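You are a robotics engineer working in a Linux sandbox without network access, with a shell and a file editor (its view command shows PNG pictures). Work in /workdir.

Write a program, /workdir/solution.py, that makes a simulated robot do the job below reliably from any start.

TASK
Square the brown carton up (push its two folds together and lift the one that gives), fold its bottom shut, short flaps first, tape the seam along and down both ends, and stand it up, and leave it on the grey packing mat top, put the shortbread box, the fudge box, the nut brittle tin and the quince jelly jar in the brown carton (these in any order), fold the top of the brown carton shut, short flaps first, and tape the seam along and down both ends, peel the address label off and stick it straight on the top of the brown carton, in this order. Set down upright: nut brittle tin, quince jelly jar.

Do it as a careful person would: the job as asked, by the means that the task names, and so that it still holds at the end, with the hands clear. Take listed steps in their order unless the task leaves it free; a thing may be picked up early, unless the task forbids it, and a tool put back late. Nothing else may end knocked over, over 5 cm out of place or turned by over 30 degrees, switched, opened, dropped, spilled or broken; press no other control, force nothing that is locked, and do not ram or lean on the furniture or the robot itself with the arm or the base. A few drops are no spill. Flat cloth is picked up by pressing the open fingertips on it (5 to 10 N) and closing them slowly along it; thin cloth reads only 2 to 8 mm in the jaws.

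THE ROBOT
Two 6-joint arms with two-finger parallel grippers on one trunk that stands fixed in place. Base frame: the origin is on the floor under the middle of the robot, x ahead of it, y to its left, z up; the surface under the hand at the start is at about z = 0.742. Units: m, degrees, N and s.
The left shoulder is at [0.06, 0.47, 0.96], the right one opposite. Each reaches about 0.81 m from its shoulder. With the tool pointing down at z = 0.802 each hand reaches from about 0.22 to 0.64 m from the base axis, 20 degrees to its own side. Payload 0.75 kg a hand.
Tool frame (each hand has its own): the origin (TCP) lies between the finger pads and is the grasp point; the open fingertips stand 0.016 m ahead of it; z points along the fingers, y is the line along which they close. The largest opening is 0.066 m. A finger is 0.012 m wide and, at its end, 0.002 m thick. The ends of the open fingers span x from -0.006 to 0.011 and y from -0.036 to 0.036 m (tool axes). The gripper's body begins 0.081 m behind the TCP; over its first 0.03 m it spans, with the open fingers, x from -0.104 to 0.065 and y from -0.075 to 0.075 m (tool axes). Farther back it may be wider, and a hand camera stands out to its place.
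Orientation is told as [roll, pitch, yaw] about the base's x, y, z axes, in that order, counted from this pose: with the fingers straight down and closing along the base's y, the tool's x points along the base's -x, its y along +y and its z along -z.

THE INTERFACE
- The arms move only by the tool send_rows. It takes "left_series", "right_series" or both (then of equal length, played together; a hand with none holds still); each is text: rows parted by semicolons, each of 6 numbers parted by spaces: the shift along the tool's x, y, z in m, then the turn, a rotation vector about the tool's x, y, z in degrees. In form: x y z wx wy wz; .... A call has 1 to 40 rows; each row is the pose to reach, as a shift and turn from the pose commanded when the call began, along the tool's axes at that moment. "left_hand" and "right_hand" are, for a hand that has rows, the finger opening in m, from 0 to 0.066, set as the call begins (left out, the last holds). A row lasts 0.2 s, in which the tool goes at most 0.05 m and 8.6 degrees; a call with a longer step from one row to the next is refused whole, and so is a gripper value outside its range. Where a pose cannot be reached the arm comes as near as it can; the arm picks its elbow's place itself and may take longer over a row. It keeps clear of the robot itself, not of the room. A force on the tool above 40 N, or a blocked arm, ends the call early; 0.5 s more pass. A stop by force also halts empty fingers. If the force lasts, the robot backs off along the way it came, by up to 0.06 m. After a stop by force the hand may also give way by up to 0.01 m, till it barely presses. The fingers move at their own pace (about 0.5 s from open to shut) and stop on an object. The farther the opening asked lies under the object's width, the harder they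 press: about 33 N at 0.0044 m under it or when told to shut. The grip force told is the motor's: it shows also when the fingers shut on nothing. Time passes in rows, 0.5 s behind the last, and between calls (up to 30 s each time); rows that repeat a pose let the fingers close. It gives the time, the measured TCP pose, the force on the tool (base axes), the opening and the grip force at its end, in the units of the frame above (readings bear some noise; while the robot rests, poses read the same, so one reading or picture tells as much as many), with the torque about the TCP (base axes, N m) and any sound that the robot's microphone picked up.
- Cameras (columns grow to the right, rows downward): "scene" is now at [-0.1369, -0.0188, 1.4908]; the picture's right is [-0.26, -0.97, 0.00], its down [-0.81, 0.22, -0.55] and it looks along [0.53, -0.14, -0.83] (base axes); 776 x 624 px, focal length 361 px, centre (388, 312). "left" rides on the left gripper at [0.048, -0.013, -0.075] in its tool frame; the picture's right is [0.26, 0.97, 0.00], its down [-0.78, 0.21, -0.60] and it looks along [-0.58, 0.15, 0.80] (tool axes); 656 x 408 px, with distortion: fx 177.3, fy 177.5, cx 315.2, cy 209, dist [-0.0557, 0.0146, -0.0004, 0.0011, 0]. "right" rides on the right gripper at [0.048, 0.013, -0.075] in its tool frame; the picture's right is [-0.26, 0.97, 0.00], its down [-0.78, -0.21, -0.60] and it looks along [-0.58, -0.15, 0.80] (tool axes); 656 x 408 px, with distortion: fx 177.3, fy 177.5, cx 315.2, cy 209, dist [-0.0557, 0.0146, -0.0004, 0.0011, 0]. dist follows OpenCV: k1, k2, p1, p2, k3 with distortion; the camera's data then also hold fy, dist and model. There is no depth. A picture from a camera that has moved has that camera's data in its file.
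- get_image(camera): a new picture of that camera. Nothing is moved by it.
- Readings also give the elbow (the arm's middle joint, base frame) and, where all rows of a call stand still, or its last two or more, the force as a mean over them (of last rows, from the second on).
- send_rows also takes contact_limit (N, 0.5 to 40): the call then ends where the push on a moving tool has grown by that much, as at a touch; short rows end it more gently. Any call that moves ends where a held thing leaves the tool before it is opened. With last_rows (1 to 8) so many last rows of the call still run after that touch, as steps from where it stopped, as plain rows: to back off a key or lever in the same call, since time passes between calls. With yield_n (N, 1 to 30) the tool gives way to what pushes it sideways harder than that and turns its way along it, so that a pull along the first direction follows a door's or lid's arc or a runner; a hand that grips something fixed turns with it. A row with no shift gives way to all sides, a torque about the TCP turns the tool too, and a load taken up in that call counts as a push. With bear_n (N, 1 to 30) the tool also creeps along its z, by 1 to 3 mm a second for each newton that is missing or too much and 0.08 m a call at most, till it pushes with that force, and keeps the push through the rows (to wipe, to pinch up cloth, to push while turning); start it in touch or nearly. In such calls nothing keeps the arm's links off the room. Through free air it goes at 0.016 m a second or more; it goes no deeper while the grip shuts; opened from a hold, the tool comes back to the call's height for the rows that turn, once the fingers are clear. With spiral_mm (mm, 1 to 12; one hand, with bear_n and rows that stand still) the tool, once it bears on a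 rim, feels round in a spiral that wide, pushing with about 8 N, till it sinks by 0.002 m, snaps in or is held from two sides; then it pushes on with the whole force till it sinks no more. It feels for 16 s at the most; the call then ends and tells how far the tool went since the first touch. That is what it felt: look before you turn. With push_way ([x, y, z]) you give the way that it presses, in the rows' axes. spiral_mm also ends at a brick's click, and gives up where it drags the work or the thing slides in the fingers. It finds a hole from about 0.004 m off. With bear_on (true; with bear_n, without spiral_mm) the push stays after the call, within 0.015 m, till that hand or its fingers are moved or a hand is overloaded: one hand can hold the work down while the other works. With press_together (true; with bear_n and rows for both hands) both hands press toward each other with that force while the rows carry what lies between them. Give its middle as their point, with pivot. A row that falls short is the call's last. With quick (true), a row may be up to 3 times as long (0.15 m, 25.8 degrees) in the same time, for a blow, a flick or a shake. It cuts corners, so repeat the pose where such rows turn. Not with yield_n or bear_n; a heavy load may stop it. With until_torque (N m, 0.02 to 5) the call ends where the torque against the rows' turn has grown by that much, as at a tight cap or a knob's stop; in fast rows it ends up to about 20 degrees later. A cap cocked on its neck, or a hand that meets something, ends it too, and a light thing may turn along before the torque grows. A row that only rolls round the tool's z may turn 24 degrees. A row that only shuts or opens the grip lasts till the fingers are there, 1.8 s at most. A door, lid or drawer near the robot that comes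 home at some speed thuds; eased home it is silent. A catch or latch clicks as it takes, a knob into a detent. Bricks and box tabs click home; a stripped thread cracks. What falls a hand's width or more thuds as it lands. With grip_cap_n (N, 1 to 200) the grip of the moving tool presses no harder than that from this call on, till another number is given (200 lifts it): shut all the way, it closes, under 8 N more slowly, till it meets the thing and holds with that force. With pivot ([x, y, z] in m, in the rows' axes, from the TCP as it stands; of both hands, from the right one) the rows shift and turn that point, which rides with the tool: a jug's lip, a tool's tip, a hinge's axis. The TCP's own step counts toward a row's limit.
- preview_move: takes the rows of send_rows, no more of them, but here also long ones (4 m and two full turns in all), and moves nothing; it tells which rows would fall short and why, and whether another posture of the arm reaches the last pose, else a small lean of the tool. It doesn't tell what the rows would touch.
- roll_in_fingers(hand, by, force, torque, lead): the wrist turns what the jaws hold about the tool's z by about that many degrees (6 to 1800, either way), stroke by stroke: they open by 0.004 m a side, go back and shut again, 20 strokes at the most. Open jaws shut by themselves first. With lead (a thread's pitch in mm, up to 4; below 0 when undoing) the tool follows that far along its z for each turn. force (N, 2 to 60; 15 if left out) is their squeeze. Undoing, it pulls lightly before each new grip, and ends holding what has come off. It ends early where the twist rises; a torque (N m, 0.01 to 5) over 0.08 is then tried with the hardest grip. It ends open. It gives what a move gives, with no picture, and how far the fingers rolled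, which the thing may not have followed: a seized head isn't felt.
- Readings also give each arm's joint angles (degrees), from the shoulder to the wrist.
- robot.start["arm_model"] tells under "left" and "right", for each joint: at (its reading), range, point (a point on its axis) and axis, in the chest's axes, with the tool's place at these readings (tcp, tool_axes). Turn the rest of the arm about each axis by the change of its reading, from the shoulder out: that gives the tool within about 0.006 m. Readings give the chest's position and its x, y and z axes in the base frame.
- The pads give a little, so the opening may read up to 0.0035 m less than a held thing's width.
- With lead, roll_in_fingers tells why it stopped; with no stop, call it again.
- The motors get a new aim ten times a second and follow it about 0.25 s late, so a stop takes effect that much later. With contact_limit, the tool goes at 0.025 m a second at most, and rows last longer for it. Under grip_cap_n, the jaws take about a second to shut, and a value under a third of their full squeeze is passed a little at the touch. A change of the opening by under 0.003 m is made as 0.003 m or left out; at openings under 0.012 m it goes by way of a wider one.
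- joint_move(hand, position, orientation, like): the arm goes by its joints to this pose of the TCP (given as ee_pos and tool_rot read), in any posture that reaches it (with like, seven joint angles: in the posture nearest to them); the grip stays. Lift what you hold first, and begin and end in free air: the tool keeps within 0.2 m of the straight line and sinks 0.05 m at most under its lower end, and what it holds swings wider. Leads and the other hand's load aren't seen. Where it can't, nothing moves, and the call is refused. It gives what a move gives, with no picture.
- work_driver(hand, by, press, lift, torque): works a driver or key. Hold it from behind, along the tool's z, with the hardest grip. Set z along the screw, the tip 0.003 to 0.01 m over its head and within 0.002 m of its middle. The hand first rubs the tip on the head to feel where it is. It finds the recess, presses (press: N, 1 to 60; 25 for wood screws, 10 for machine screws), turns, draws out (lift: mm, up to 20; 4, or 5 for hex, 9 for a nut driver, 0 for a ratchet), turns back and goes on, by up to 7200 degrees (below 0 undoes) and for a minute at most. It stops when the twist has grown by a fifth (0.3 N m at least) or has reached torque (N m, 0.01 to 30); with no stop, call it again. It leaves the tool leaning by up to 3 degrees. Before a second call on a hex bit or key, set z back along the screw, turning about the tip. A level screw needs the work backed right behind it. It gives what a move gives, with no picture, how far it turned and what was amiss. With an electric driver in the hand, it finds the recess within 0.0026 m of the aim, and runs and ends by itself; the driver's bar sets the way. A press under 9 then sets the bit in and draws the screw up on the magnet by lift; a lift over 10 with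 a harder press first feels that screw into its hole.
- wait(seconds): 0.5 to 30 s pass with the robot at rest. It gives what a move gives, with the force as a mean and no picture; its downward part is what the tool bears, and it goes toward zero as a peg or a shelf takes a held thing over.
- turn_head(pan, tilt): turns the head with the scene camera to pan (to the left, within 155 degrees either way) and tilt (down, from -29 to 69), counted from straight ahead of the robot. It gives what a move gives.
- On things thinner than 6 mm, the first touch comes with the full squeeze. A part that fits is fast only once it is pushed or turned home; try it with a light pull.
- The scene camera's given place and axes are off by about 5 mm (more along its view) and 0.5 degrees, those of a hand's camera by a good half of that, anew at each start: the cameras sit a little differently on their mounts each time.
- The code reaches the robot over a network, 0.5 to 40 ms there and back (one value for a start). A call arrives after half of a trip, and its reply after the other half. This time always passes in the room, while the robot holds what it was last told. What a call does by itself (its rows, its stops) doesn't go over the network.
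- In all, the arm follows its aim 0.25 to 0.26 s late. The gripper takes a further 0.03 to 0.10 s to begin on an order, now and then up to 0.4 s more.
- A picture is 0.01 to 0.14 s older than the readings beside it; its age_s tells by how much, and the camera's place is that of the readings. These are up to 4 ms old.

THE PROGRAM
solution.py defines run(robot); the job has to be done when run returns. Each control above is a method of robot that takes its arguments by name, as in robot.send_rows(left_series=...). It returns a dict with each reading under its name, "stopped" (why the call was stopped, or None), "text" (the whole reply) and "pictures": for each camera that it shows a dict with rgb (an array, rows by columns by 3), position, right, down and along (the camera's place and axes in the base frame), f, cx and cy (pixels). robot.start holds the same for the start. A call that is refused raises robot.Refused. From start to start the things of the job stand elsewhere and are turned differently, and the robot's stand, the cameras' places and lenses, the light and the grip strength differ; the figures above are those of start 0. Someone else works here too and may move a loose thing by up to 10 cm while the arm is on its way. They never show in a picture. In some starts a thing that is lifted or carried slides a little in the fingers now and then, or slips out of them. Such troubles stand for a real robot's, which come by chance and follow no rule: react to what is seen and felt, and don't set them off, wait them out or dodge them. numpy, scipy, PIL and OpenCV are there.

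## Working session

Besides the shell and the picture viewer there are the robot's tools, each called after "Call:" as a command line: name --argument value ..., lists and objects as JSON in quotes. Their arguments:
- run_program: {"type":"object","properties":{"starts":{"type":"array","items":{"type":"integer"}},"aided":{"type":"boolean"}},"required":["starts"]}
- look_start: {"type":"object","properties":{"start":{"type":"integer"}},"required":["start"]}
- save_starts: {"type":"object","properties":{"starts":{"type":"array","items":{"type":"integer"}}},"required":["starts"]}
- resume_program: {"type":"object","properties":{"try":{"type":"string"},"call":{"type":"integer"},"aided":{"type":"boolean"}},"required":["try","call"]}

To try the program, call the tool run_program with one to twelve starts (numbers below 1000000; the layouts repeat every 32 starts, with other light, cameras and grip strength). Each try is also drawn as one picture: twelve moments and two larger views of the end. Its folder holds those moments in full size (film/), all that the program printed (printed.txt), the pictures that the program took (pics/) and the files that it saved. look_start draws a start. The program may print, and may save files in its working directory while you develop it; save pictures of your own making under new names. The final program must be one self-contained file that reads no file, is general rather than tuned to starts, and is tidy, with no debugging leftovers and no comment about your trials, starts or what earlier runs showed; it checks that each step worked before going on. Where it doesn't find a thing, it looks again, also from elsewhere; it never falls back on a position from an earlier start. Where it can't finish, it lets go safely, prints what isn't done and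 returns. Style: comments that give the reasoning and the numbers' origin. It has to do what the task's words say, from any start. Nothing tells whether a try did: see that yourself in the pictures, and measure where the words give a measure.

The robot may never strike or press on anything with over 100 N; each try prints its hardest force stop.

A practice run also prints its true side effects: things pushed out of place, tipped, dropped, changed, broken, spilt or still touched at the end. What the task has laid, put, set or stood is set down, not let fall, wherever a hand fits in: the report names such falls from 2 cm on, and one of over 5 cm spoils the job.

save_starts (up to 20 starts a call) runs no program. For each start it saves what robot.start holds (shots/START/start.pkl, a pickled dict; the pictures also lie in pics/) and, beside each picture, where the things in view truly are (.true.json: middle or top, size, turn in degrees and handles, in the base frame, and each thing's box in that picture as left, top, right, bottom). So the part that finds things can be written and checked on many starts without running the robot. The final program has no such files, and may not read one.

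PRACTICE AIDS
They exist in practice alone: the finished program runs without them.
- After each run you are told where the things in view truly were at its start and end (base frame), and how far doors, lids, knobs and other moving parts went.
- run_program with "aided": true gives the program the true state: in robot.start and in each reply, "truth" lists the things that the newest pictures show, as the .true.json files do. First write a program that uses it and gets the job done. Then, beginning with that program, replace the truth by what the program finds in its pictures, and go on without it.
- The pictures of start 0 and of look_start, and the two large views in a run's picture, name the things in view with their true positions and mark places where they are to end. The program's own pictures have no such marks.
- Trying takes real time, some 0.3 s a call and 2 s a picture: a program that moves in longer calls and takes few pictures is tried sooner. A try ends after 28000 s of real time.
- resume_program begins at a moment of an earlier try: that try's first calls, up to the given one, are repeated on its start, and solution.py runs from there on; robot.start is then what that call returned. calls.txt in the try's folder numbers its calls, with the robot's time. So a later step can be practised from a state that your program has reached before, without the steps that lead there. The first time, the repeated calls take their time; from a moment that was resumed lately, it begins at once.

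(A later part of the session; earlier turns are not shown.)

Call:
run_program --starts '[72,66,83,65,71,91,87,93,78,79,82,88]' --aided true

```text
start 72: the program ran to its end; ended at 312 s after 229 calls; force stops 0; side effects: none; picture: runs/084_start72/film.png
truly, at the start (base frame, m): brown carton middle [0.431, -0.174, 0.743], turned -79.0 degrees; grey packing mat top top [0.46, -0.21, 0.741], turned -90.0 degrees; shortbread box middle [0.349, 0.14, 0.76], turned -36.0 degrees; brown carton inside top [0.387, -0.183, 0.82], turned -79.0 degrees; fudge box middle [0.334, 0.03, 0.759], turned 79.0 degrees; nut brittle tin middle [0.65, -0.124, 0.771], turned 168.0 degrees; quince jelly jar middle [0.476, 0.143, 0.769], turned -102.0 degrees; address label middle [0.581, 0.102, 0.815], turned -115.0 degrees; brown carton left wall middle [0.425, -0.14, 0.75], turned to 2.0 degrees (shut 90.0, open 0.0); brown carton left bottom flap middle [0.341, -0.156, 0.75], turned to 0.0 degrees (shut 90.0, open 0.0); brown carton front bottom flap middle [0.344, -0.191, 0.743], turned to 0.0 degrees (shut 90.0, open 0.0); brown carton left top flap middle [0.508, -0.123, 0.75], turned to 0.0 degrees (shut 90.0, open 0.0); label feeder middle [0.605, 0.091, 0.777], turned -115.0 degrees; brown carton back bottom flap middle [0.373, -0.338, 0.752], turned to 0.0 degrees (shut 90.0, open 0.0); brown carton front top flap middle [0.518, -0.157, 0.743], turned to 0.0 degrees (shut 90.0, open 0.0); brown carton back wall middle [0.46, -0.321, 0.752], turned to 178.0 degrees (shut 90.0, open 0.0)
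truly, at the end (base frame, m): brown carton middle [0.467, -0.094, 0.743], turned -115.0 degrees; grey packing mat top top [0.46, -0.21, 0.741], turned -90.0 degrees; shortbread box middle [0.349, 0.14, 0.76], turned -36.0 degrees; fudge box middle [0.334, 0.03, 0.759], turned 79.0 degrees; nut brittle tin middle [0.433, 0.074, 0.771], turned -164.0 degrees; quince jelly jar middle [0.476, 0.143, 0.769], turned -102.0 degrees; address label middle [0.581, 0.102, 0.815], turned -115.0 degrees; brown carton right wall middle [0.415, -0.206, 0.819], turned to 81.1 degrees (shut 90.0, open 0.0); brown carton right bottom flap middle [0.338, -0.171, 0.819], turned to -0.0 degrees (shut 90.0, open 0.0); brown carton right top flap middle [0.493, -0.242, 0.819], turned to -0.0 degrees (shut 90.0, open 0.0); yellow dot key middle [0.321, -0.805, 0.749], turned 0.0 degrees; brown carton back wall middle [0.457, -0.115, 0.895], turned to 98.9 degrees (shut 90.0, open 0.0); blue dot key middle [0.38, -0.805, 0.749], turned 0.0 degrees; brown carton back bottom flap middle [0.377, -0.078, 0.896], turned to -1.0 degrees (shut 90.0, open 0.0)
truly, parts that move: brown carton left wall turns from 90 (shut) to 0 (open) degrees: 2 at the start, 2 to 135 on the way, 81.1 at the end; brown carton left bottom flap turns from 90 (shut) to 0 (open) degrees: 0 at the start, 0 to 0 on the way, 0 at the end; brown carton front bottom flap turns from 90 (shut) to 0 (open) degrees: 0 at the start, -0.4 to 1.2 on the way, 1.2 at the end; brown carton left top flap turns from 90 (shut) to 0 (open) degrees: 0 at the start, 0 to 0 on the way, 0 at the end; brown carton back bottom flap turns from 90 (shut) to 0 (open) degrees: 0 at the start, -1.7 to 0 on the way, -1 at the end; brown carton front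 top flap turns from 90 (shut) to 0 (open) degrees: 0 at the start, 0 to 3.2 on the way, 1.1 at the end; brown carton back wall turns from 90 (shut) to 0 (open) degrees: 178 at the start, 45 to 178 on the way, 98.9 at the end; brown carton back top flap turns from 90 (shut) to 0 (open) degrees: 0 at the start, 0 to 0 on the way, 0 at the end
Could not x: dropped.

start 66: the program ran to its end; ended at 253 s after 160 calls; force stops 0; side effects: none; picture: runs/084_start66/film.png
truly, at the start (base frame, m): grey packing mat top top [0.46, -0.16, 0.741], turned -90.0 degrees; shortbread box middle [0.354, 0.215, 0.76], turned -160.0 degrees; brown carton inside top [0.437, -0.097, 0.82], turned -112.0 degrees; fudge box middle [0.351, 0.11, 0.758], turned -158.0 degrees; nut brittle tin middle [0.451, 0.101, 0.771], turned 3.0 degrees; quince jelly jar middle [0.484, 0.214, 0.769], turned -100.0 degrees; address label middle [0.598, 0.142, 0.815], turned -112.0 degrees; brown carton back bottom flap middle [0.341, -0.22, 0.752], turned to 0.0 degrees (shut 90.0, open 0.0); brown carton back wall middle [0.424, -0.253, 0.752], turned to 178.0 degrees (shut 90.0, open 0.0); brown carton front bottom flap middle [0.396, -0.081, 0.743], turned to 0.0 degrees (shut 90.0, open 0.0); brown carton left bottom flap middle [0.413, -0.049, 0.75], turned to 0.0 degrees (shut 90.0, open 0.0); brown carton left wall middle [0.492, -0.081, 0.75], turned to 2.0 degrees (shut 90.0, open 0.0); brown carton back top flap middle [0.506, -0.285, 0.752], turned to 0.0 degrees (shut 90.0, open 0.0); brown carton front top flap middle [0.561, -0.146, 0.743], turned to 0.0 degrees (shut 90.0, open 0.0); brown carton left top flap middle [0.571, -0.112, 0.75], turned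 to 0.0 degrees (shut 90.0, open 0.0); label feeder middle [0.622, 0.132, 0.777], turned -112.0 degrees
truly, at the end (base frame, m): brown carton middle [0.444, 0.047, 0.796], turned -177.0 degrees; grey packing mat top top [0.46, -0.16, 0.741], turned -90.0 degrees; shortbread box middle [0.354, 0.215, 0.76], turned -160.0 degrees; fudge box middle [0.351, 0.11, 0.758], turned -158.0 degrees; quince jelly jar middle [0.484, 0.214, 0.769], turned -100.0 degrees; address label middle [0.598, 0.142, 0.815], turned -112.0 degrees; brown carton back bottom flap middle [0.35, 0.095, 0.939], turned to 0.0 degrees (shut 90.0, open 0.0); brown carton right bottom flap middle [0.285, 0.105, 0.849], turned to -0.0 degrees (shut 90.0, open 0.0); brown carton left bottom flap middle [0.5, 0.115, 0.905], turned to 0.1 degrees (shut 90.0, open 0.0); red tape gun middle [0.51, -0.499, 0.769], turned 7.0 degrees; brown carton front bottom flap middle [0.435, 0.133, 0.816], turned to -1.5 degrees (shut 90.0, open 0.0); yellow dot key middle [0.322, -0.755, 0.749], turned 0.0 degrees; blue dot key middle [0.38, -0.755, 0.749], turned 0.0 degrees; brown carton back wall middle [0.359, 0.009, 0.919], turned to 111.2 degrees (shut 90.0, open 0.0); pink dot key middle [0.425, -0.755, 0.749], turned 0.0 degrees; red dot key middle [0.487, -0.755, 0.749], turned 0.0 degrees
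truly, parts that move: brown carton back bottom flap turns from 90 (shut) to 0 (open) degrees: 0 at the start, 0 to 0 on the way, 0 at the end; brown carton back wall turns from 90 (shut) to 0 (open) degrees: 178 at the start, 45 to 178 on the way, 111.2 at the end; brown carton front bottom flap turns from 90 (shut) to 0 (open) degrees: 0 at the start, -2.5 to 0.9 on the way, -1.5 at the end; brown carton left bottom flap turns from 90 (shut) to 0 (open) degrees: 0 at the start, 0 to 0.4 on the way, 0.1 at the end; brown carton left wall turns from 90 (shut) to 0 (open) degrees: 2 at the start, 2 to 135 on the way, 76.2 at the end; brown carton back top flap turns from 90 (shut) to 0 (open) degrees: 0 at the start, 0 to 0 on the way, 0 at the end; brown carton front top flap turns from 90 (shut) to 0 (open) degrees: 0 at the start, 0 to 1.4 on the way, 1.4 at the end; brown carton left top flap turns from 90 (shut) to 0 (open) degrees: 0 at the start, 0 to 0 on the way, 0 at the end
Could not square the carton up: the left hand has no way to carry the carton.
Could not square the carton up: the left hand has no way to carry the carton.
Could not square the carton up: the left hand has no way to carry the carton.

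start 83: the program ran to its end; ended at 284 s after 209 calls; force stops 0; side effects: none; picture: runs/084_start83/film.png
truly, at the start (base frame, m): brown carton middle [0.432, -0.124, 0.743], turned -61.0 degrees; grey packing mat top top [0.46, -0.16, 0.741], turned -90.0 degrees; shortbread box middle [0.349, 0.22, 0.76], turned 33.0 degrees; brown carton inside top [0.393, -0.146, 0.82], turned -61.0 degrees; fudge box middle [0.383, 0.103, 0.758], turned 106.0 degrees; nut brittle tin middle [0.503, 0.116, 0.771], turned 51.0 degrees; quince jelly jar middle [0.523, 0.213, 0.769], turned -24.0 degrees; address label middle [0.66, 0.147, 0.815], turned -116.0 degrees; brown carton left bottom flap middle [0.341, -0.134, 0.75], turned to 0.0 degrees (shut 90.0, open 0.0); brown carton front bottom flap middle [0.354, -0.167, 0.743], turned to 0.0 degrees (shut 90.0, open 0.0); brown carton left wall middle [0.415, -0.093, 0.75], turned to 2.0 degrees (shut 90.0, open 0.0); brown carton back bottom flap middle [0.427, -0.298, 0.752], turned to 0.0 degrees (shut 90.0, open 0.0); brown carton left top flap middle [0.489, -0.052, 0.75], turned to 0.0 degrees (shut 90.0, open 0.0); brown carton front top flap middle [0.51, -0.081, 0.743], turned to 0.0 degrees (shut 90.0, open 0.0); brown carton back wall middle [0.505, -0.255, 0.752], turned to 178.0 degrees (shut 90.0, open 0.0); brown carton back top flap middle [0.582, -0.212, 0.752], turned to 0.0 degrees (shut 90.0, open 0.0)
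truly, at the end (base frame, m): brown carton middle [0.504, -0.123, 0.743], turned -109.0 degrees; grey packing mat top top [0.46, -0.16, 0.741], turned -90.0 degrees; shortbread box middle [0.349, 0.22, 0.76], turned 33.0 degrees; brown carton inside top [0.462, -0.108, 0.82], turned -109.0 degrees; fudge box middle [0.383, 0.103, 0.758], turned 106.0 degrees; nut brittle tin middle [0.503, 0.116, 0.771], turned 51.0 degrees; quince jelly jar middle [0.523, 0.213, 0.769], turned -24.0 degrees; address label middle [0.66, 0.147, 0.815], turned -116.0 degrees; brown carton right bottom flap middle [0.386, -0.203, 0.82], turned to -0.0 degrees (shut 90.0, open 0.0); yellow dot key middle [0.321, -0.755, 0.749], turned 0.0 degrees; brown carton right wall middle [0.466, -0.231, 0.82], turned to 88.1 degrees (shut 90.0, open 0.0); blue dot key middle [0.38, -0.755, 0.749], turned 0.0 degrees; pink dot key middle [0.425, -0.755, 0.749], turned 0.0 degrees; brown carton back bottom flap middle [0.418, -0.098, 0.897], turned to 0.0 degrees (shut 90.0, open 0.0)
truly, parts that move: brown carton left bottom flap turns from 90 (shut) to 0 (open) degrees: 0 at the start, 0 to 0.2 on the way, 0.2 at the end; brown carton front bottom flap turns from 90 (shut) to 0 (open) degrees: 0 at the start, -0.6 to 0.1 on the way, -0.1 at the end; brown carton left wall turns from 90 (shut) to 0 (open) degrees: 2 at the start, 2 to 135 on the way, 88.1 at the end; brown carton back bottom flap turns from 90 (shut) to 0 (open) degrees: 0 at the start, 0 to 0 on the way, 0 at the end; brown carton left top flap turns from 90 (shut) to 0 (open) degrees: 0 at the start, 0 to 0 on the way, 0 at the end; brown carton front top flap turns from 90 (shut) to 0 (open) degrees: 0 at the start, 0 to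 0.2 on the way, 0.2 at the end; brown carton back wall turns from 90 (shut) to 0 (open) degrees: 178 at the start, 45 to 178 on the way, 91.9 at the end; brown carton back top flap turns from 90 (shut) to 0 (open) degrees: 0 at the start, 0 to 0 on the way, 0 at the end
Could not x: dropped.
Could not x: the tape gun is not where it was.
Could not x: the tape gun is not to be seen.

start 65: the program ran to its end; ended at 281 s after 169 calls; force stops 0; side effects: parcel front bottom is still touched; picture: runs/084_start65/film.png
truly, at the start (base frame, m): grey packing mat top top [0.51, -0.21, 0.741], turned -90.0 degrees; shortbread box middle [0.509, 0.157, 0.76], turned -5.0 degrees; brown carton inside top [0.471, -0.161, 0.82], turned -96.0 degrees; fudge box middle [0.42, 0.076, 0.758], turned -5.0 degrees; nut brittle tin middle [0.52, 0.049, 0.771], turned -85.0 degrees; quince jelly jar middle [0.325, -0.032, 0.769], turned 73.0 degrees; address label middle [0.64, 0.149, 0.815], turned -93.0 degrees; brown carton left bottom flap middle [0.434, -0.122, 0.75], turned to 0.0 degrees (shut 90.0, open 0.0); brown carton front bottom flap middle [0.427, -0.157, 0.743], turned to 0.0 degrees (shut 90.0, open 0.0); brown carton back bottom flap middle [0.411, -0.306, 0.752], turned to 0.0 degrees (shut 90.0, open 0.0); brown carton left wall middle [0.518, -0.131, 0.75], turned to 2.0 degrees (shut 90.0, open 0.0); brown carton back wall middle [0.5, -0.315, 0.752], turned to 178.0 degrees (shut 90.0, open 0.0); brown carton left top flap middle [0.603, -0.14, 0.75], turned to 0.0 degrees (shut 90.0, open 0.0); brown carton front top flap middle [0.603, -0.175, 0.743], turned to 0.0 degrees (shut 90.0, open 0.0); brown carton back top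 flap middle [0.588, -0.324, 0.752], turned to 0.0 degrees (shut 90.0, open 0.0)
truly, at the end (base frame, m): brown carton middle [0.288, 0.444, 0.945], turned -13.0 degrees; grey packing mat top top [0.51, -0.21, 0.741], turned -90.0 degrees; shortbread box middle [0.509, 0.157, 0.76], turned -5.0 degrees; brown carton inside top [0.295, 0.501, 1.012], turned -13.0 degrees; fudge box middle [0.42, 0.076, 0.758], turned -5.0 degrees; nut brittle tin middle [0.52, 0.049, 0.771], turned -85.0 degrees; quince jelly jar middle [0.368, 0.191, 0.769], turned 93.0 degrees; address label middle [0.64, 0.149, 0.815], turned -93.0 degrees; brown carton front bottom flap middle [0.274, 0.415, 1.028], turned to -2.8 degrees (shut 90.0, open 0.0); brown carton left bottom flap middle [0.206, 0.503, 1.041], turned to -0.0 degrees (shut 90.0, open 0.0); brown carton right bottom flap middle [0.423, 0.452, 1.061], turned to -0.0 degrees (shut 90.0, open 0.0); brown carton back bottom flap middle [0.354, 0.536, 1.081], turned to 0.0 degrees (shut 90.0, open 0.0); brown carton left wall middle [0.22, 0.529, 0.961], turned to 67.9 degrees (shut 90.0, open 0.0); brown carton right wall middle [0.437, 0.478, 0.981], turned to 67.9 degrees (shut 90.0, open 0.0); brown carton back wall middle [0.368, 0.563, 0.997], turned to 112.1 degrees (shut 90.0, open 0.0); brown carton front top flap middle [0.302, 0.472, 0.862], turned to 0.8 degrees (shut 90.0, open 0.0)
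truly, parts that move: brown carton left bottom flap turns from 90 (shut) to 0 (open) degrees: 0 at the start, 0 to 0 on the way, -0 at the end; brown carton front bottom flap turns from 90 (shut) to 0 (open) degrees: 0 at the start, -2.8 to 1 on the way, -2.8 at the end; brown carton back bottom flap turns from 90 (shut) to 0 (open) degrees: 0 at the start, 0 to 0 on the way, 0 at the end; brown carton left wall turns from 90 (shut) to 0 (open) degrees: 2 at the start, 2 to 126.3 on the way, 67.9 at the end; brown carton back wall turns from 90 (shut) to 0 (open) degrees: 178 at the start, 53.7 to 178 on the way, 112.1 at the end; brown carton left top flap turns from 90 (shut) to 0 (open) degrees: 0 at the start, 0 to 0 on the way, 0 at the end; brown carton front top flap turns from 90 (shut) to 0 (open) degrees: 0 at the start, 0 to 0.9 on the way, 0.8 at the end; brown carton back top flap turns from 90 (shut) to 0 (open) degrees: 0 at the start, 0 to 0 on the way, 0 at the end
Could not square the carton up: the left hand has no way to carry the carton.
Could not square the carton up: the left hand has no way to carry the carton.
Could not square the carton up: the left hand has no way to carry the carton.

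start 71: the program ran to its end; ended at 246 s after 175 calls; force stops 2, the hardest at 50 N; side effects: pk key b was pushed out of place; parcel gun is still touched; picture: runs/084_start71/film.png
truly, at the start (base frame, m): brown carton middle [0.421, -0.171, 0.743], turned -78.0 degrees; grey packing mat top top [0.46, -0.16, 0.741], turned -90.0 degrees; shortbread box middle [0.354, 0.208, 0.76], turned 159.0 degrees; brown carton inside top [0.378, -0.179, 0.82], turned -78.0 degrees; fudge box middle [0.318, 0.104, 0.758], turned 132.0 degrees; nut brittle tin middle [0.464, 0.104, 0.771], turned -107.0 degrees; quince jelly jar middle [0.472, 0.207, 0.769], turned -131.0 degrees; address label middle [0.59, 0.17, 0.815], turned -76.0 degrees; brown carton left wall middle [0.414, -0.136, 0.75], turned to 2.0 degrees (shut 90.0, open 0.0); brown carton left bottom flap middle [0.331, -0.153, 0.75], turned to 0.0 degrees (shut 90.0, open 0.0); brown carton front bottom flap middle [0.334, -0.188, 0.743], turned to 0.0 degrees (shut 90.0, open 0.0); brown carton back wall middle [0.451, -0.317, 0.752], turned to 178.0 degrees (shut 90.0, open 0.0); brown carton left top flap middle [0.497, -0.119, 0.75], turned to 0.0 degrees (shut 90.0, open 0.0); brown carton back bottom flap middle [0.364, -0.335, 0.752], turned to 0.0 degrees (shut 90.0, open 0.0); brown carton front top flap middle [0.508, -0.153, 0.743], turned to 0.0 degrees (shut 90.0, open 0.0); brown carton back top flap middle [0.538, -0.3, 0.752], turned to 0.0 degrees (shut 90.0, open 0.0)
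truly, at the end (base frame, m): brown carton middle [0.49, -0.077, 0.743], turned -108.0 degrees; grey packing mat top top [0.46, -0.16, 0.741], turned -90.0 degrees; shortbread box middle [0.354, 0.208, 0.76], turned 159.0 degrees; brown carton inside top [0.448, -0.063, 0.82], turned -108.0 degrees; fudge box middle [0.318, 0.104, 0.758], turned 132.0 degrees; nut brittle tin middle [0.465, 0.106, 0.771], turned -106.0 degrees; quince jelly jar middle [0.472, 0.207, 0.769], turned -131.0 degrees; address label middle [0.59, 0.17, 0.815], turned -76.0 degrees; red tape gun middle [0.469, -0.611, 0.772], turned 80.0 degrees; blue dot key middle [0.376, -0.756, 0.749], turned 0.0 degrees; red dot key middle [0.494, -0.759, 0.749], turned -10.0 degrees; pink dot key middle [0.446, -0.773, 0.751], turned -2.0 degrees; yellow dot key middle [0.321, -0.755, 0.749], turned 0.0 degrees; green dot key middle [0.539, -0.755, 0.749], turned 0.0 degrees; purple dot key middle [0.584, -0.755, 0.749], turned 0.0 degrees; orange dot key middle [0.638, -0.755, 0.749], turned 0.0 degrees
truly, parts that move: brown carton left wall turns from 90 (shut) to 0 (open) degrees: 2 at the start, 2 to 133 on the way, 76.5 at the end; brown carton left bottom flap turns from 90 (shut) to 0 (open) degrees: 0 at the start, -0.7 to 0.3 on the way, 0.3 at the end; brown carton front bottom flap turns from 90 (shut) to 0 (open) degrees: 0 at the start, -0.2 to 0.7 on the way, 0.5 at the end; brown carton back wall turns from 90 (shut) to 0 (open) degrees: 178 at the start, 47 to 178 on the way, 103.2 at the end; brown carton left top flap turns from 90 (shut) to 0 (open) degrees: 0 at the start, 0 to 1.3 on the way, 1.3 at the end; brown carton back bottom flap turns from 90 (shut) to 0 (open) degrees: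 0 at the start, -1.1 to 0 on the way, -1.1 at the end; brown carton front top flap turns from 90 (shut) to 0 (open) degrees: 0 at the start, -0.1 to 0.5 on the way, 0.5 at the end; brown carton back top flap turns from 90 (shut) to 0 (open) degrees: 0 at the start, 0 to 0 on the way, 0 at the end
Could not x: dropped.
Could not x: stopped in row 21 (right hand): the force on the tool passed its limit at 50 N (the readings are from after the stop); the commanded pose is now the measured one.
Could not x: stopped in row 21 (right hand): the force on the tool passed its limit at 46 N (the readings are from after the stop); the commanded pose is now the measured one.

start 91: the program ran to its end; ended at 214 s after 152 calls; force stops 0; side effects: none; picture: runs/084_start91/film.png
truly, at the start (base frame, m): brown carton middle [0.424, -0.153, 0.743], turned -92.0 degrees; grey packing mat top top [0.46, -0.16, 0.741], turned -90.0 degrees; shortbread box middle [0.36, 0.204, 0.76], turned 11.0 degrees; brown carton inside top [0.379, -0.152, 0.82], turned -92.0 degrees; fudge box middle [0.32, 0.106, 0.758], turned -6.0 degrees; nut brittle tin middle [0.451, 0.102, 0.771], turned 98.0 degrees; quince jelly jar middle [0.506, 0.225, 0.769], turned -61.0 degrees; address label middle [0.599, 0.15, 0.815], turned -92.0 degrees; brown carton left bottom flap middle [0.34, -0.115, 0.75], turned to 0.0 degrees (shut 90.0, open 0.0); brown carton front bottom flap middle [0.335, -0.15, 0.743], turned to 0.0 degrees (shut 90.0, open 0.0); brown carton left wall middle [0.425, -0.118, 0.75], turned to 2.0 degrees (shut 90.0, open 0.0); brown carton back bottom flap middle [0.33, -0.3, 0.752], turned to 0.0 degrees (shut 90.0, open 0.0); brown carton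 back wall middle [0.419, -0.303, 0.752], turned to 178.0 degrees (shut 90.0, open 0.0); brown carton left top flap middle [0.51, -0.121, 0.75], turned to 0.0 degrees (shut 90.0, open 0.0); brown carton front top flap middle [0.513, -0.156, 0.743], turned to 0.0 degrees (shut 90.0, open 0.0); brown carton back top flap middle [0.508, -0.306, 0.752], turned to 0.0 degrees (shut 90.0, open 0.0)
truly, at the end (base frame, m): brown carton middle [0.397, 0.384, 0.126], turned 13.0 degrees; grey packing mat top top [0.46, -0.16, 0.741], turned -90.0 degrees; shortbread box middle [0.36, 0.204, 0.76], turned 11.0 degrees; fudge box middle [0.32, 0.106, 0.758], turned -6.0 degrees; nut brittle tin middle [0.451, 0.102, 0.771], turned 98.0 degrees; quince jelly jar middle [0.506, 0.225, 0.769], turned -61.0 degrees; address label middle [0.599, 0.15, 0.815], turned -92.0 degrees; red tape gun middle [0.454, -0.496, 0.769], turned 9.0 degrees; yellow dot key middle [0.321, -0.755, 0.749], turned 0.0 degrees; blue dot key middle [0.38, -0.755, 0.749], turned 0.0 degrees; pink dot key middle [0.425, -0.755, 0.749], turned 0.0 degrees
truly, parts that move: brown carton left bottom flap turns from 90 (shut) to 0 (open) degrees: 0 at the start, 0 to 0 on the way, -0 at the end; brown carton front bottom flap turns from 90 (shut) to 0 (open) degrees: 0 at the start, -2.4 to 0.9 on the way, -2.4 at the end; brown carton left wall turns from 90 (shut) to 0 (open) degrees: 2 at the start, 2 to 135 on the way, 75.5 at the end; brown carton back bottom flap turns from 90 (shut) to 0 (open) degrees: 0 at the start, 0 to 0 on the way, 0 at the end; brown carton back wall turns from 90 (shut) to 0 (open) degrees: 178 at the start, 45 to 178 on the way, 104.5 at the end; brown carton left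 top flap turns from 90 (shut) to 0 (open) degrees: 0 at the start, 0 to 0 on the way, 0 at the end; brown carton front top flap turns from 90 (shut) to 0 (open) degrees: 0 at the start, -0.1 to 0.9 on the way, 0.9 at the end; brown carton back top flap turns from 90 (shut) to 0 (open) degrees: 0 at the start, 0 to 0 on the way, 0 at the end
Could not square the carton up: the left hand has no way to carry the carton.
Could not square the carton up: the left hand has no way to carry the carton.
Could not square the carton up: the left hand has no way to carry the carton.

start 87: the program ran to its end; ended at 251 s after 185 calls; force stops 0; side effects: pk key f was pushed out of place; picture: runs/084_start87/film.png
truly, at the start (base frame, m): grey packing mat top top [0.51, -0.06, 0.741], turned -90.0 degrees; shortbread box middle [0.437, 0.335, 0.76], turned 176.0 degrees; brown carton inside top [0.457, -0.053, 0.82], turned -97.0 degrees; fudge box middle [0.385, 0.235, 0.758], turned 139.0 degrees; nut brittle tin middle [0.523, 0.219, 0.771], turned 6.0 degrees; quince jelly jar middle [0.558, 0.329, 0.769], turned -101.0 degrees; address label middle [0.655, 0.234, 0.815], turned -77.0 degrees; brown carton front bottom flap middle [0.413, -0.048, 0.743], turned to 0.0 degrees (shut 90.0, open 0.0); brown carton left bottom flap middle [0.421, -0.013, 0.75], turned to 0.0 degrees (shut 90.0, open 0.0); brown carton back bottom flap middle [0.394, -0.196, 0.752], turned to 0.0 degrees (shut 90.0, open 0.0); brown carton left wall middle [0.505, -0.024, 0.75], turned to 2.0 degrees (shut 90.0, open 0.0); brown carton back wall middle [0.482, -0.207, 0.752], turned to 178.0 degrees (shut 90.0, open 0.0); label feeder middle [0.68, 0.24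, 0.777], turned -77.0 degrees; brown carton left top flap middle [0.59, -0.034, 0.75], turned to 0.0 degrees (shut 90.0, open 0.0); brown carton front top flap middle [0.589, -0.07, 0.743], turned to 0.0 degrees (shut 90.0, open 0.0)
truly, at the end (base frame, m): brown carton middle [0.498, -0.067, 0.743], turned -118.0 degrees; grey packing mat top top [0.51, -0.06, 0.741], turned -90.0 degrees; shortbread box middle [0.437, 0.335, 0.76], turned 176.0 degrees; brown carton inside top [0.458, -0.046, 0.82], turned -118.0 degrees; fudge box middle [0.385, 0.235, 0.758], turned 139.0 degrees; nut brittle tin middle [0.523, 0.219, 0.771], turned 6.0 degrees; quince jelly jar middle [0.558, 0.329, 0.769], turned -101.0 degrees; address label middle [0.655, 0.234, 0.815], turned -77.0 degrees; yellow dot key middle [0.372, -0.655, 0.749], turned 0.0 degrees; blue dot key middle [0.43, -0.655, 0.749], turned 0.0 degrees; pink dot key middle [0.475, -0.655, 0.749], turned 0.0 degrees; red dot key middle [0.514, -0.659, 0.749], turned 5.0 degrees; brown carton right wall middle [0.443, -0.168, 0.82], turned to 87.7 degrees (shut 90.0, open 0.0); green dot key middle [0.54, -0.67, 0.749], turned 5.0 degrees; brown carton right top flap middle [0.518, -0.208, 0.82], turned to -0.0 degrees (shut 90.0, open 0.0); brown carton right bottom flap middle [0.368, -0.128, 0.82], turned to -0.0 degrees (shut 90.0, open 0.0)
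truly, parts that move: brown carton front bottom flap turns from 90 (shut) to 0 (open) degrees: 0 at the start, -0.1 to 0.1 on the way, -0.1 at the end; brown carton left bottom flap turns from 90 (shut) to 0 (open) degrees: 0 at the start, 0 to 0 on the way, 0 at the end; brown carton back bottom flap turns from 90 (shut) to 0 (open) degrees: 0 at the start, 0 to 0 on the way, 0 at the end; brown carton left wall turns from 90 (shut) to 0 (open) degrees: 2 at the start, 2 to 135 on the way, 87.7 at the end; brown carton back wall turns from 90 (shut) to 0 (open) degrees: 178 at the start, 45 to 178 on the way, 92.3 at the end; brown carton left top flap turns from 90 (shut) to 0 (open) degrees: 0 at the start, 0 to 0 on the way, 0 at the end; brown carton front top flap turns from 90 (shut) to 0 (open) degrees: 0 at the start, 0 to 0.1 on the way, 0.1 at the end; brown carton right bottom flap turns from 90 (shut) to 0 (open) degrees: -0 at the start, -0 to -0 on the way, -0 at the end
Could not x: dropped.
Could not x: the right hand has no way to slide the gun.
Could not x: the right hand has no way to slide the gun.

start 93: the program ran to its end; ended at 364 s after 261 calls; force stops 0; side effects: parcel front bottom is still touched; picture: runs/084_start93/film.png
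truly, at the start (base frame, m): brown carton middle [0.438, -0.217, 0.743], turned -91.0 degrees; grey packing mat top top [0.46, -0.26, 0.741], turned -90.0 degrees; shortbread box middle [0.311, 0.101, 0.76], turned 103.0 degrees; brown carton inside top [0.393, -0.215, 0.82], turned -91.0 degrees; fudge box middle [0.361, -0.019, 0.759], turned -86.0 degrees; nut brittle tin middle [0.644, -0.067, 0.771], turned 95.0 degrees; quince jelly jar middle [0.404, 0.073, 0.769], turned 9.0 degrees; address label middle [0.565, 0.091, 0.815], turned -123.0 degrees; brown carton front bottom flap middle [0.349, -0.214, 0.743], turned to 0.0 degrees (shut 90.0, open 0.0); brown carton back bottom flap middle [0.345, -0.364, 0.752], turned to 0.0 degrees (shut 90.0, open 0.0); brown carton back wall middle [0.434, -0.366, 0.752], turned to 178.0 degrees (shut 90.0, open 0.0); brown carton left bottom flap middle [0.354, -0.179, 0.75], turned to 0.0 degrees (shut 90.0, open 0.0); brown carton left wall middle [0.439, -0.182, 0.75], turned to 2.0 degrees (shut 90.0, open 0.0); brown carton front top flap middle [0.527, -0.219, 0.743], turned to 0.0 degrees (shut 90.0, open 0.0); brown carton left top flap middle [0.524, -0.184, 0.75], turned to 0.0 degrees (shut 90.0, open 0.0); brown carton back top flap middle [0.523, -0.369, 0.752], turned to 0.0 degrees (shut 90.0, open 0.0)
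truly, at the end (base frame, m): brown carton middle [0.289, 0.438, 0.958], turned -10.0 degrees; grey packing mat top top [0.46, -0.26, 0.741], turned -90.0 degrees; shortbread box middle [0.311, 0.101, 0.76], turned 103.0 degrees; brown carton inside top [0.299, 0.493, 1.027], turned -10.0 degrees; fudge box middle [0.474, 0.142, 0.758], turned -4.0 degrees; nut brittle tin middle [0.375, 0.141, 0.771], turned 93.0 degrees; quince jelly jar middle [0.404, 0.073, 0.769], turned 9.0 degrees; address label middle [0.565, 0.091, 0.815], turned -123.0 degrees; brown carton front bottom flap middle [0.283, 0.405, 1.04], turned to -3.9 degrees (shut 90.0, open 0.0); brown carton left bottom flap middle [0.201, 0.496, 1.064], turned to -1.0 degrees (shut 90.0, open 0.0); brown carton right bottom flap middle [0.421, 0.455, 1.064], turned to 0.0 degrees (shut 90.0, open 0.0); brown carton back bottom flap middle [0.339, 0.541, 1.095], turned to -1.1 degrees (shut 90.0, open 0.0); brown carton left wall middle [0.207, 0.525, 0.985], turned to 78.1 degrees (shut 90.0, open 0.0); brown carton right wall middle [0.427, 0.484, 0.985], turned to 78.1 degrees (shut 90.0, open 0.0); brown carton back wall middle [0.344, 0.571, 1.012], turned to 101.9 degrees (shut 90.0, open 0.0); brown carton front top flap middle [0.295, 0.47, 0.875], turned to 0.8 degrees (shut 90.0, open 0.0)
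truly, parts that move: brown carton front bottom flap turns from 90 (shut) to 0 (open) degrees: 0 at the start, -4 to 0.8 on the way, -3.9 at the end; brown carton back bottom flap turns from 90 (shut) to 0 (open) degrees: 0 at the start, -7.9 to 0 on the way, -1.1 at the end; brown carton back wall turns from 90 (shut) to 0 (open) degrees: 178 at the start, 45.1 to 178 on the way, 101.9 at the end; brown carton left bottom flap turns from 90 (shut) to 0 (open) degrees: 0 at the start, -1.2 to 0 on the way, -1 at the end; brown carton left wall turns from 90 (shut) to 0 (open) degrees: 2 at the start, 2 to 125.5 on the way, 78.1 at the end; brown carton front top flap turns from 90 (shut) to 0 (open) degrees: 0 at the start, 0 to 0.9 on the way, 0.8 at the end; brown carton left top flap turns from 90 (shut) to 0 (open) degrees: 0 at the start, 0 to 0 on the way, 0 at the end; brown carton back top flap turns from 90 (shut) to 0 (open) degrees: 0 at the start, 0 to 0 on the way, 0 at the end
Could not square the carton up: the left hand has no way to carry the carton.
Could not square the carton up: the left hand has no way to carry the carton.
Could not square the carton up: the left hand has no way to carry the carton.

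start 78: the program ran to its end; ended at 193 s after 136 calls; force stops 0; side effects: none; picture: runs/084_start78/film.png
truly, at the start (base frame, m): brown carton middle [0.41, 0.015, 0.743], turned -90.0 degrees; grey packing mat top top [0.41, -0.06, 0.741], turned -90.0 degrees; shortbread box middle [0.325, 0.3, 0.76], turned -2.0 degrees; brown carton inside top [0.365, 0.015, 0.82], turned -90.0 degrees; fudge box middle [0.285, 0.201, 0.758], turned 89.0 degrees; nut brittle tin middle [0.405, 0.205, 0.771], turned -90.0 degrees; quince jelly jar middle [0.435, 0.3, 0.769], turned -90.0 degrees; address label middle [0.53, 0.25, 0.815], turned -90.0 degrees; label feeder middle [0.556, 0.25, 0.777], turned -90.0 degrees; brown carton back bottom flap middle [0.321, -0.135, 0.752], turned to 0.0 degrees (shut 90.0, open 0.0); brown carton front bottom flap middle [0.321, 0.015, 0.743], turned to 0.0 degrees (shut 90.0, open 0.0); brown carton left bottom flap middle [0.325, 0.05, 0.75], turned to 0.0 degrees (shut 90.0, open 0.0); brown carton back wall middle [0.41, -0.135, 0.752], turned to 178.0 degrees (shut 90.0, open 0.0); brown carton left wall middle [0.41, 0.05, 0.75], turned to 2.0 degrees (shut 90.0, open 0.0); brown carton left top flap middle [0.495, 0.05, 0.75], turned to 0.0 degrees (shut 90.0, open 0.0); brown carton back top flap middle [0.499, -0.135, 0.752], turned to 0.0 degrees (shut 90.0, open 0.0)
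truly, at the end (base frame, m): brown carton middle [0.447, 0.016, 0.743], turned -115.0 degrees; grey packing mat top top [0.41, -0.06, 0.741], turned -90.0 degrees; shortbread box middle [0.325, 0.3, 0.76], turned -2.0 degrees; brown carton inside top [0.407, 0.035, 0.82], turned -115.0 degrees; fudge box middle [0.285, 0.201, 0.758], turned 89.0 degrees; nut brittle tin middle [0.405, 0.205, 0.771], turned -90.0 degrees; quince jelly jar middle [0.435, 0.3, 0.769], turned -90.0 degrees; address label middle [0.53, 0.25, 0.815], turned -90.0 degrees; yellow dot key middle [0.271, -0.655, 0.749], turned 0.0 degrees; blue dot key middle [0.33, -0.655, 0.749], turned 0.0 degrees; pink dot key middle [0.375, -0.655, 0.749], turned 0.0 degrees; red tape gun middle [0.429, -0.363, 0.769], turned 5.0 degrees; red dot key middle [0.437, -0.655, 0.749], turned 0.0 degrees; brown carton left bottom flap middle [0.405, 0.126, 0.815], turned to 0.0 degrees (shut 90.0, open 0.0); green dot key middle [0.489, -0.655, 0.749], turned 0.0 degrees; label feeder middle [0.556, 0.25, 0.777], turned -90.0 degrees
truly, parts that move: brown carton back bottom flap turns from 90 (shut) to 0 (open) degrees: 0 at the start, -0.8 to 0 on the way, -0.8 at the end; brown carton front bottom flap turns from 90 (shut) to 0 (open) degrees: 0 at the start, -0.1 to 0.4 on the way, 0.4 at the end; brown carton left bottom flap turns from 90 (shut) to 0 (open) degrees: 0 at the start, 0 to 0 on the way, 0 at the end; brown carton back wall turns from 90 (shut) to 0 (open) degrees: 178 at the start, 54.2 to 178 on the way, 113.7 at the end; brown carton left wall turns from 90 (shut) to 0 (open) degrees: 2 at the start, 2 to 125.8 on the way, 66.3 at the end; brown carton left top flap turns from 90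 (shut) to 0 (open) degrees: 0 at the start, 0 to 0 on the way, 0 at the end; brown carton back top flap turns from 90 (shut) to 0 (open) degrees: 0 at the start, 0 to 0 on the way, 0 at the end; brown carton front top flap turns from 90 (shut) to 0 (open) degrees: 0 at the start, -0.6 to 1.1 on the way, 1.1 at the end
Could not square the carton up: the left hand has no way to carry the carton.
Could not square the carton up: the left hand has no way to carry the carton.
Could not square the carton up: the left hand has no way to carry the carton.

start 79: the program ran to its end; ended at 248 s after 174 calls; force stops 0; side effects: none; picture: runs/084_start79/film.png
truly, at the start (base frame, m): brown carton middle [0.433, -0.204, 0.743], turned -57.0 degrees; grey packing mat top top [0.46, -0.26, 0.741], turned -90.0 degrees; shortbread box middle [0.363, 0.082, 0.76], turned -4.0 degrees; brown carton inside top [0.396, -0.228, 0.82], turned -57.0 degrees; fudge box middle [0.309, -0.008, 0.758], turned 87.0 degrees; nut brittle tin middle [0.419, 0.001, 0.771], turned -136.0 degrees; quince jelly jar middle [0.478, 0.104, 0.769], turned -84.0 degrees; address label middle [0.562, 0.033, 0.815], turned -94.0 degrees; brown carton back bottom flap middle [0.44, -0.378, 0.752], turned to 0.0 degrees (shut 90.0, open 0.0); brown carton back wall middle [0.515, -0.329, 0.752], turned to 178.0 degrees (shut 90.0, open 0.0); brown carton back top flap middle [0.589, -0.281, 0.752], turned to 0.0 degrees (shut 90.0, open 0.0); brown carton front bottom flap middle [0.359, -0.252, 0.743], turned to 0.0 degrees (shut 90.0, open 0.0); red tape gun middle [0.465, -0.586, 0.769], turned 3.0 degrees; brown carton left bottom flap middle [0.343, -0.22, 0.75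], turned to 0.0 degrees (shut 90.0, open 0.0); brown carton left wall middle [0.414, -0.174, 0.75], turned to 2.0 degrees (shut 90.0, open 0.0); label feeder middle [0.588, 0.031, 0.777], turned -94.0 degrees
truly, at the end (base frame, m): brown carton middle [0.511, -0.209, 0.743], turned -118.0 degrees; grey packing mat top top [0.46, -0.26, 0.741], turned -90.0 degrees; shortbread box middle [0.363, 0.082, 0.76], turned -4.0 degrees; brown carton inside top [0.471, -0.188, 0.82], turned -118.0 degrees; fudge box middle [0.312, 0.004, 0.758], turned 92.0 degrees; nut brittle tin middle [0.419, 0.001, 0.771], turned -136.0 degrees; quince jelly jar middle [0.478, 0.104, 0.769], turned -84.0 degrees; address label middle [0.562, 0.033, 0.815], turned -94.0 degrees; brown carton right bottom flap middle [0.375, -0.284, 0.817], turned to -0.0 degrees (shut 90.0, open 0.0); brown carton right wall middle [0.45, -0.324, 0.818], turned to 75.8 degrees (shut 90.0, open 0.0); brown carton back bottom flap middle [0.415, -0.2, 0.892], turned to 0.0 degrees (shut 90.0, open 0.0); brown carton back wall middle [0.493, -0.241, 0.892], turned to 104.2 degrees (shut 90.0, open 0.0); brown carton right top flap middle [0.525, -0.364, 0.817], turned to -0.0 degrees (shut 90.0, open 0.0); brown carton back top flap middle [0.572, -0.283, 0.892], turned to 0.0 degrees (shut 90.0, open 0.0); red tape gun middle [0.498, -0.721, 0.781], turned 168.0 degrees
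truly, parts that move: brown carton back bottom flap turns from 90 (shut) to 0 (open) degrees: 0 at the start, 0 to 0 on the way, 0 at the end; brown carton back wall turns from 90 (shut) to 0 (open) degrees: 178 at the start, 53.4 to 178 on the way, 104.2 at the end; brown carton back top flap turns from 90 (shut) to 0 (open) degrees: 0 at the start, 0 to 0 on the way, 0 at the end; brown carton front bottom flap turns from 90 (shut) to 0 (open) degrees: 0 at the start, -0.2 to 0.1 on the way, -0.1 at the end; brown carton left bottom flap turns from 90 (shut) to 0 (open) degrees: 0 at the start, 0 to 0 on the way, -0 at the end; brown carton left wall turns from 90 (shut) to 0 (open) degrees: 2 at the start, 2 to 126.6 on the way, 75.8 at the end; brown carton front top flap turns from 90 (shut) to 0 (open) degrees: 0 at the start, 0 to 0.1 on the way, 0.1 at the end; brown carton left top flap turns from 90 (shut) to 0 (open) degrees: 0 at the start, 0 to 0 on the way, 0 at the end
Could not x: dropped.

start 82: the program ran to its end; ended at 250 s after 181 calls; force stops 0; side effects: parcel gun on the floor; picture: runs/084_start82/film.png
truly, at the start (base frame, m): grey packing mat top top [0.51, -0.21, 0.741], turned -90.0 degrees; shortbread box middle [0.41, 0.175, 0.76], turned 162.0 degrees; brown carton inside top [0.492, -0.185, 0.82], turned -96.0 degrees; fudge box middle [0.386, 0.062, 0.758], turned 44.0 degrees; nut brittle tin middle [0.485, 0.064, 0.771], turned -71.0 degrees; quince jelly jar middle [0.532, 0.142, 0.769], turned -74.0 degrees; address label middle [0.661, 0.126, 0.815], turned -91.0 degrees; brown carton back bottom flap middle [0.433, -0.33, 0.752], turned to 0.0 degrees (shut 90.0, open 0.0); brown carton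 back wall middle [0.522, -0.338, 0.752], turned to 178.0 degrees (shut 90.0, open 0.0); brown carton front bottom flap middle [0.448, -0.181, 0.743], turned to 0.0 degrees (shut 90.0, open 0.0); brown carton left bottom flap middle [0.455, -0.146, 0.75], turned to 0.0 degrees (shut 90.0, open 0.0); brown carton left wall middle [0.54, -0.154, 0.75], turned to 2.0 degrees (shut 90.0, open 0.0); brown carton back top flap middle [0.61, -0.347, 0.752], turned to 0.0 degrees (shut 90.0, open 0.0); brown carton front top flap middle [0.625, -0.198, 0.743], turned to 0.0 degrees (shut 90.0, open 0.0); red tape gun middle [0.509, -0.539, 0.769], turned 11.0 degrees; brown carton left top flap middle [0.624, -0.162, 0.75], turned to 0.0 degrees (shut 90.0, open 0.0)
truly, at the end (base frame, m): brown carton middle [0.573, -0.16, 0.743], turned -128.0 degrees; grey packing mat top top [0.51, -0.21, 0.741], turned -90.0 degrees; shortbread box middle [0.41, 0.175, 0.76], turned 162.0 degrees; brown carton inside top [0.537, -0.133, 0.82], turned -128.0 degrees; fudge box middle [0.392, 0.071, 0.758], turned 50.0 degrees; nut brittle tin middle [0.485, 0.064, 0.771], turned -71.0 degrees; quince jelly jar middle [0.532, 0.142, 0.769], turned -74.0 degrees; address label middle [0.661, 0.126, 0.815], turned -91.0 degrees; brown carton right wall middle [0.502, -0.251, 0.82], turned to 87.7 degrees (shut 90.0, open 0.0); brown carton right bottom flap middle [0.435, -0.199, 0.82], turned to -0.0 degrees (shut 90.0, open 0.0); brown carton right top flap middle [0.57, -0.303, 0.82], turned to -0.0 degrees (shut 90.0, open 0.0); yellow dot key middle [0.371, -0.805, 0.749], turned 0.0 degrees
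truly, parts that move: brown carton back bottom flap turns from 90 (shut) to 0 (open) degrees: 0 at the start, 0 to 0 on the way, 0 at the end; brown carton back wall turns from 90 (shut) to 0 (open) degrees: 178 at the start, 45 to 178 on the way, 92.3 at the end; brown carton front bottom flap turns from 90 (shut) to 0 (open) degrees: 0 at the start, -0.7 to 1.1 on the way, -0.1 at the end; brown carton left bottom flap turns from 90 (shut) to 0 (open) degrees: 0 at the start, 0 to 0.2 on the way, 0.2 at the end; brown carton left wall turns from 90 (shut) to 0 (open) degrees: 2 at the start, 2 to 135 on the way, 87.7 at the end; brown carton back top flap turns from 90 (shut) to 0 (open) degrees: 0 at the start, -0.8 to 0 on the way, -0.8 at the end; brown carton front top flap turns from 90 (shut) to 0 (open) degrees: 0 at the start, 0 to 0.3 on the way, 0.3 at the end; brown carton left top flap turns from 90 (shut) to 0 (open) degrees: 0 at the start, 0 to 1.3 on the way, 1.3 at the end
Could not x: dropped.

start 88: the program ran to its end; ended at 471 s after 383 calls; force stops 0; side effects: none; picture: runs/084_start88/film.png
truly, at the start (base frame, m): brown carton middle [0.442, -0.282, 0.743], turned -111.0 degrees; grey packing mat top top [0.46, -0.26, 0.741], turned -90.0 degrees; shortbread box middle [0.314, 0.116, 0.76], turned -103.0 degrees; brown carton inside top [0.401, -0.266, 0.82], turned -111.0 degrees; fudge box middle [0.34, -0.027, 0.759], turned -153.0 degrees; nut brittle tin middle [0.476, 0.032, 0.771], turned -5.0 degrees; quince jelly jar middle [0.395, 0.095, 0.769], turned -101.0 degrees; address label middle [0.591, 0.042, 0.815], turned -116.0 degrees; brown carton left bottom flap middle [0.375, -0.219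, 0.75], turned to 0.0 degrees (shut 90.0, open 0.0); brown carton front bottom flap middle [0.359, -0.25, 0.743], turned to 0.0 degrees (shut 90.0, open 0.0); brown carton left wall middle [0.455, -0.249, 0.75], turned to 2.0 degrees (shut 90.0, open 0.0); label feeder middle [0.614, 0.03, 0.777], turned -116.0 degrees; brown carton back bottom flap middle [0.306, -0.391, 0.752], turned to 0.0 degrees (shut 90.0, open 0.0); brown carton back wall middle [0.389, -0.422, 0.752], turned to 178.0 degrees (shut 90.0, open 0.0); brown carton left top flap middle [0.534, -0.279, 0.75], turned to 0.0 degrees (shut 90.0, open 0.0); brown carton front top flap middle [0.525, -0.313, 0.743], turned to 0.0 degrees (shut 90.0, open 0.0)
truly, at the end (base frame, m): brown carton middle [0.532, -0.23, 0.743], turned -118.0 degrees; grey packing mat top top [0.46, -0.26, 0.741], turned -90.0 degrees; shortbread box middle [0.314, 0.116, 0.76], turned -103.0 degrees; brown carton inside top [0.492, -0.209, 0.82], turned -118.0 degrees; fudge box middle [0.475, 0.139, 0.758], turned 176.0 degrees; nut brittle tin middle [0.476, 0.032, 0.771], turned -5.0 degrees; quince jelly jar middle [0.395, 0.095, 0.769], turned -101.0 degrees; address label middle [0.591, 0.042, 0.815], turned -116.0 degrees; brown carton front bottom flap middle [0.453, -0.188, 0.743], turned to -0.0 degrees (shut 90.0, open 0.0); brown carton left bottom flap middle [0.473, -0.159, 0.75], turned to 0.4 degrees (shut 90.0, open 0.0); brown carton back bottom flap middle [0.383, -0.321, 0.752], turned to 0.0 degrees (shut 90.0, open 0.0); brown carton left wall middle [0.548, -0.199, 0.75], turned to 2.0 degrees (shut 90.0, open 0.0); brown carton back wall middle [0.462, -0.362, 0.752], turned to 178.0 degrees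 (shut 90.0, open 0.0); brown carton left top flap middle [0.623, -0.239, 0.75], turned to 0.0 degrees (shut 90.0, open 0.0); brown carton front top flap middle [0.61, -0.272, 0.743], turned to 0.1 degrees (shut 90.0, open 0.0); brown carton back top flap middle [0.54, -0.404, 0.752], turned to 0.0 degrees (shut 90.0, open 0.0)
truly, parts that move: brown carton left bottom flap turns from 90 (shut) to 0 (open) degrees: 0 at the start, 0 to 0.6 on the way, 0.4 at the end; brown carton front bottom flap turns from 90 (shut) to 0 (open) degrees: 0 at the start, -0.1 to 0.1 on the way, -0 at the end; brown carton left wall turns from 90 (shut) to 0 (open) degrees: 2 at the start, 2 to 2 on the way, 2 at the end; brown carton back bottom flap turns from 90 (shut) to 0 (open) degrees: 0 at the start, 0 to 0 on the way, 0 at the end; brown carton back wall turns from 90 (shut) to 0 (open) degrees: 178 at the start, 178 to 178 on the way, 178 at the end; brown carton left top flap turns from 90 (shut) to 0 (open) degrees: 0 at the start, 0 to 0 on the way, 0 at the end; brown carton front top flap turns from 90 (shut) to 0 (open) degrees: 0 at the start, 0 to 0.1 on the way, 0.1 at the end; brown carton back top flap turns from 90 (shut) to 0 (open) degrees: 0 at the start, 0 to 0 on the way, 0 at the end
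Could not square the carton up: the left fingertip does not come to rest on the ledge.
Could not square the carton up: the left fingertip does not come to rest on the ledge.
Could not square the carton up: the left fingertip does not come to rest on the ledge.
```

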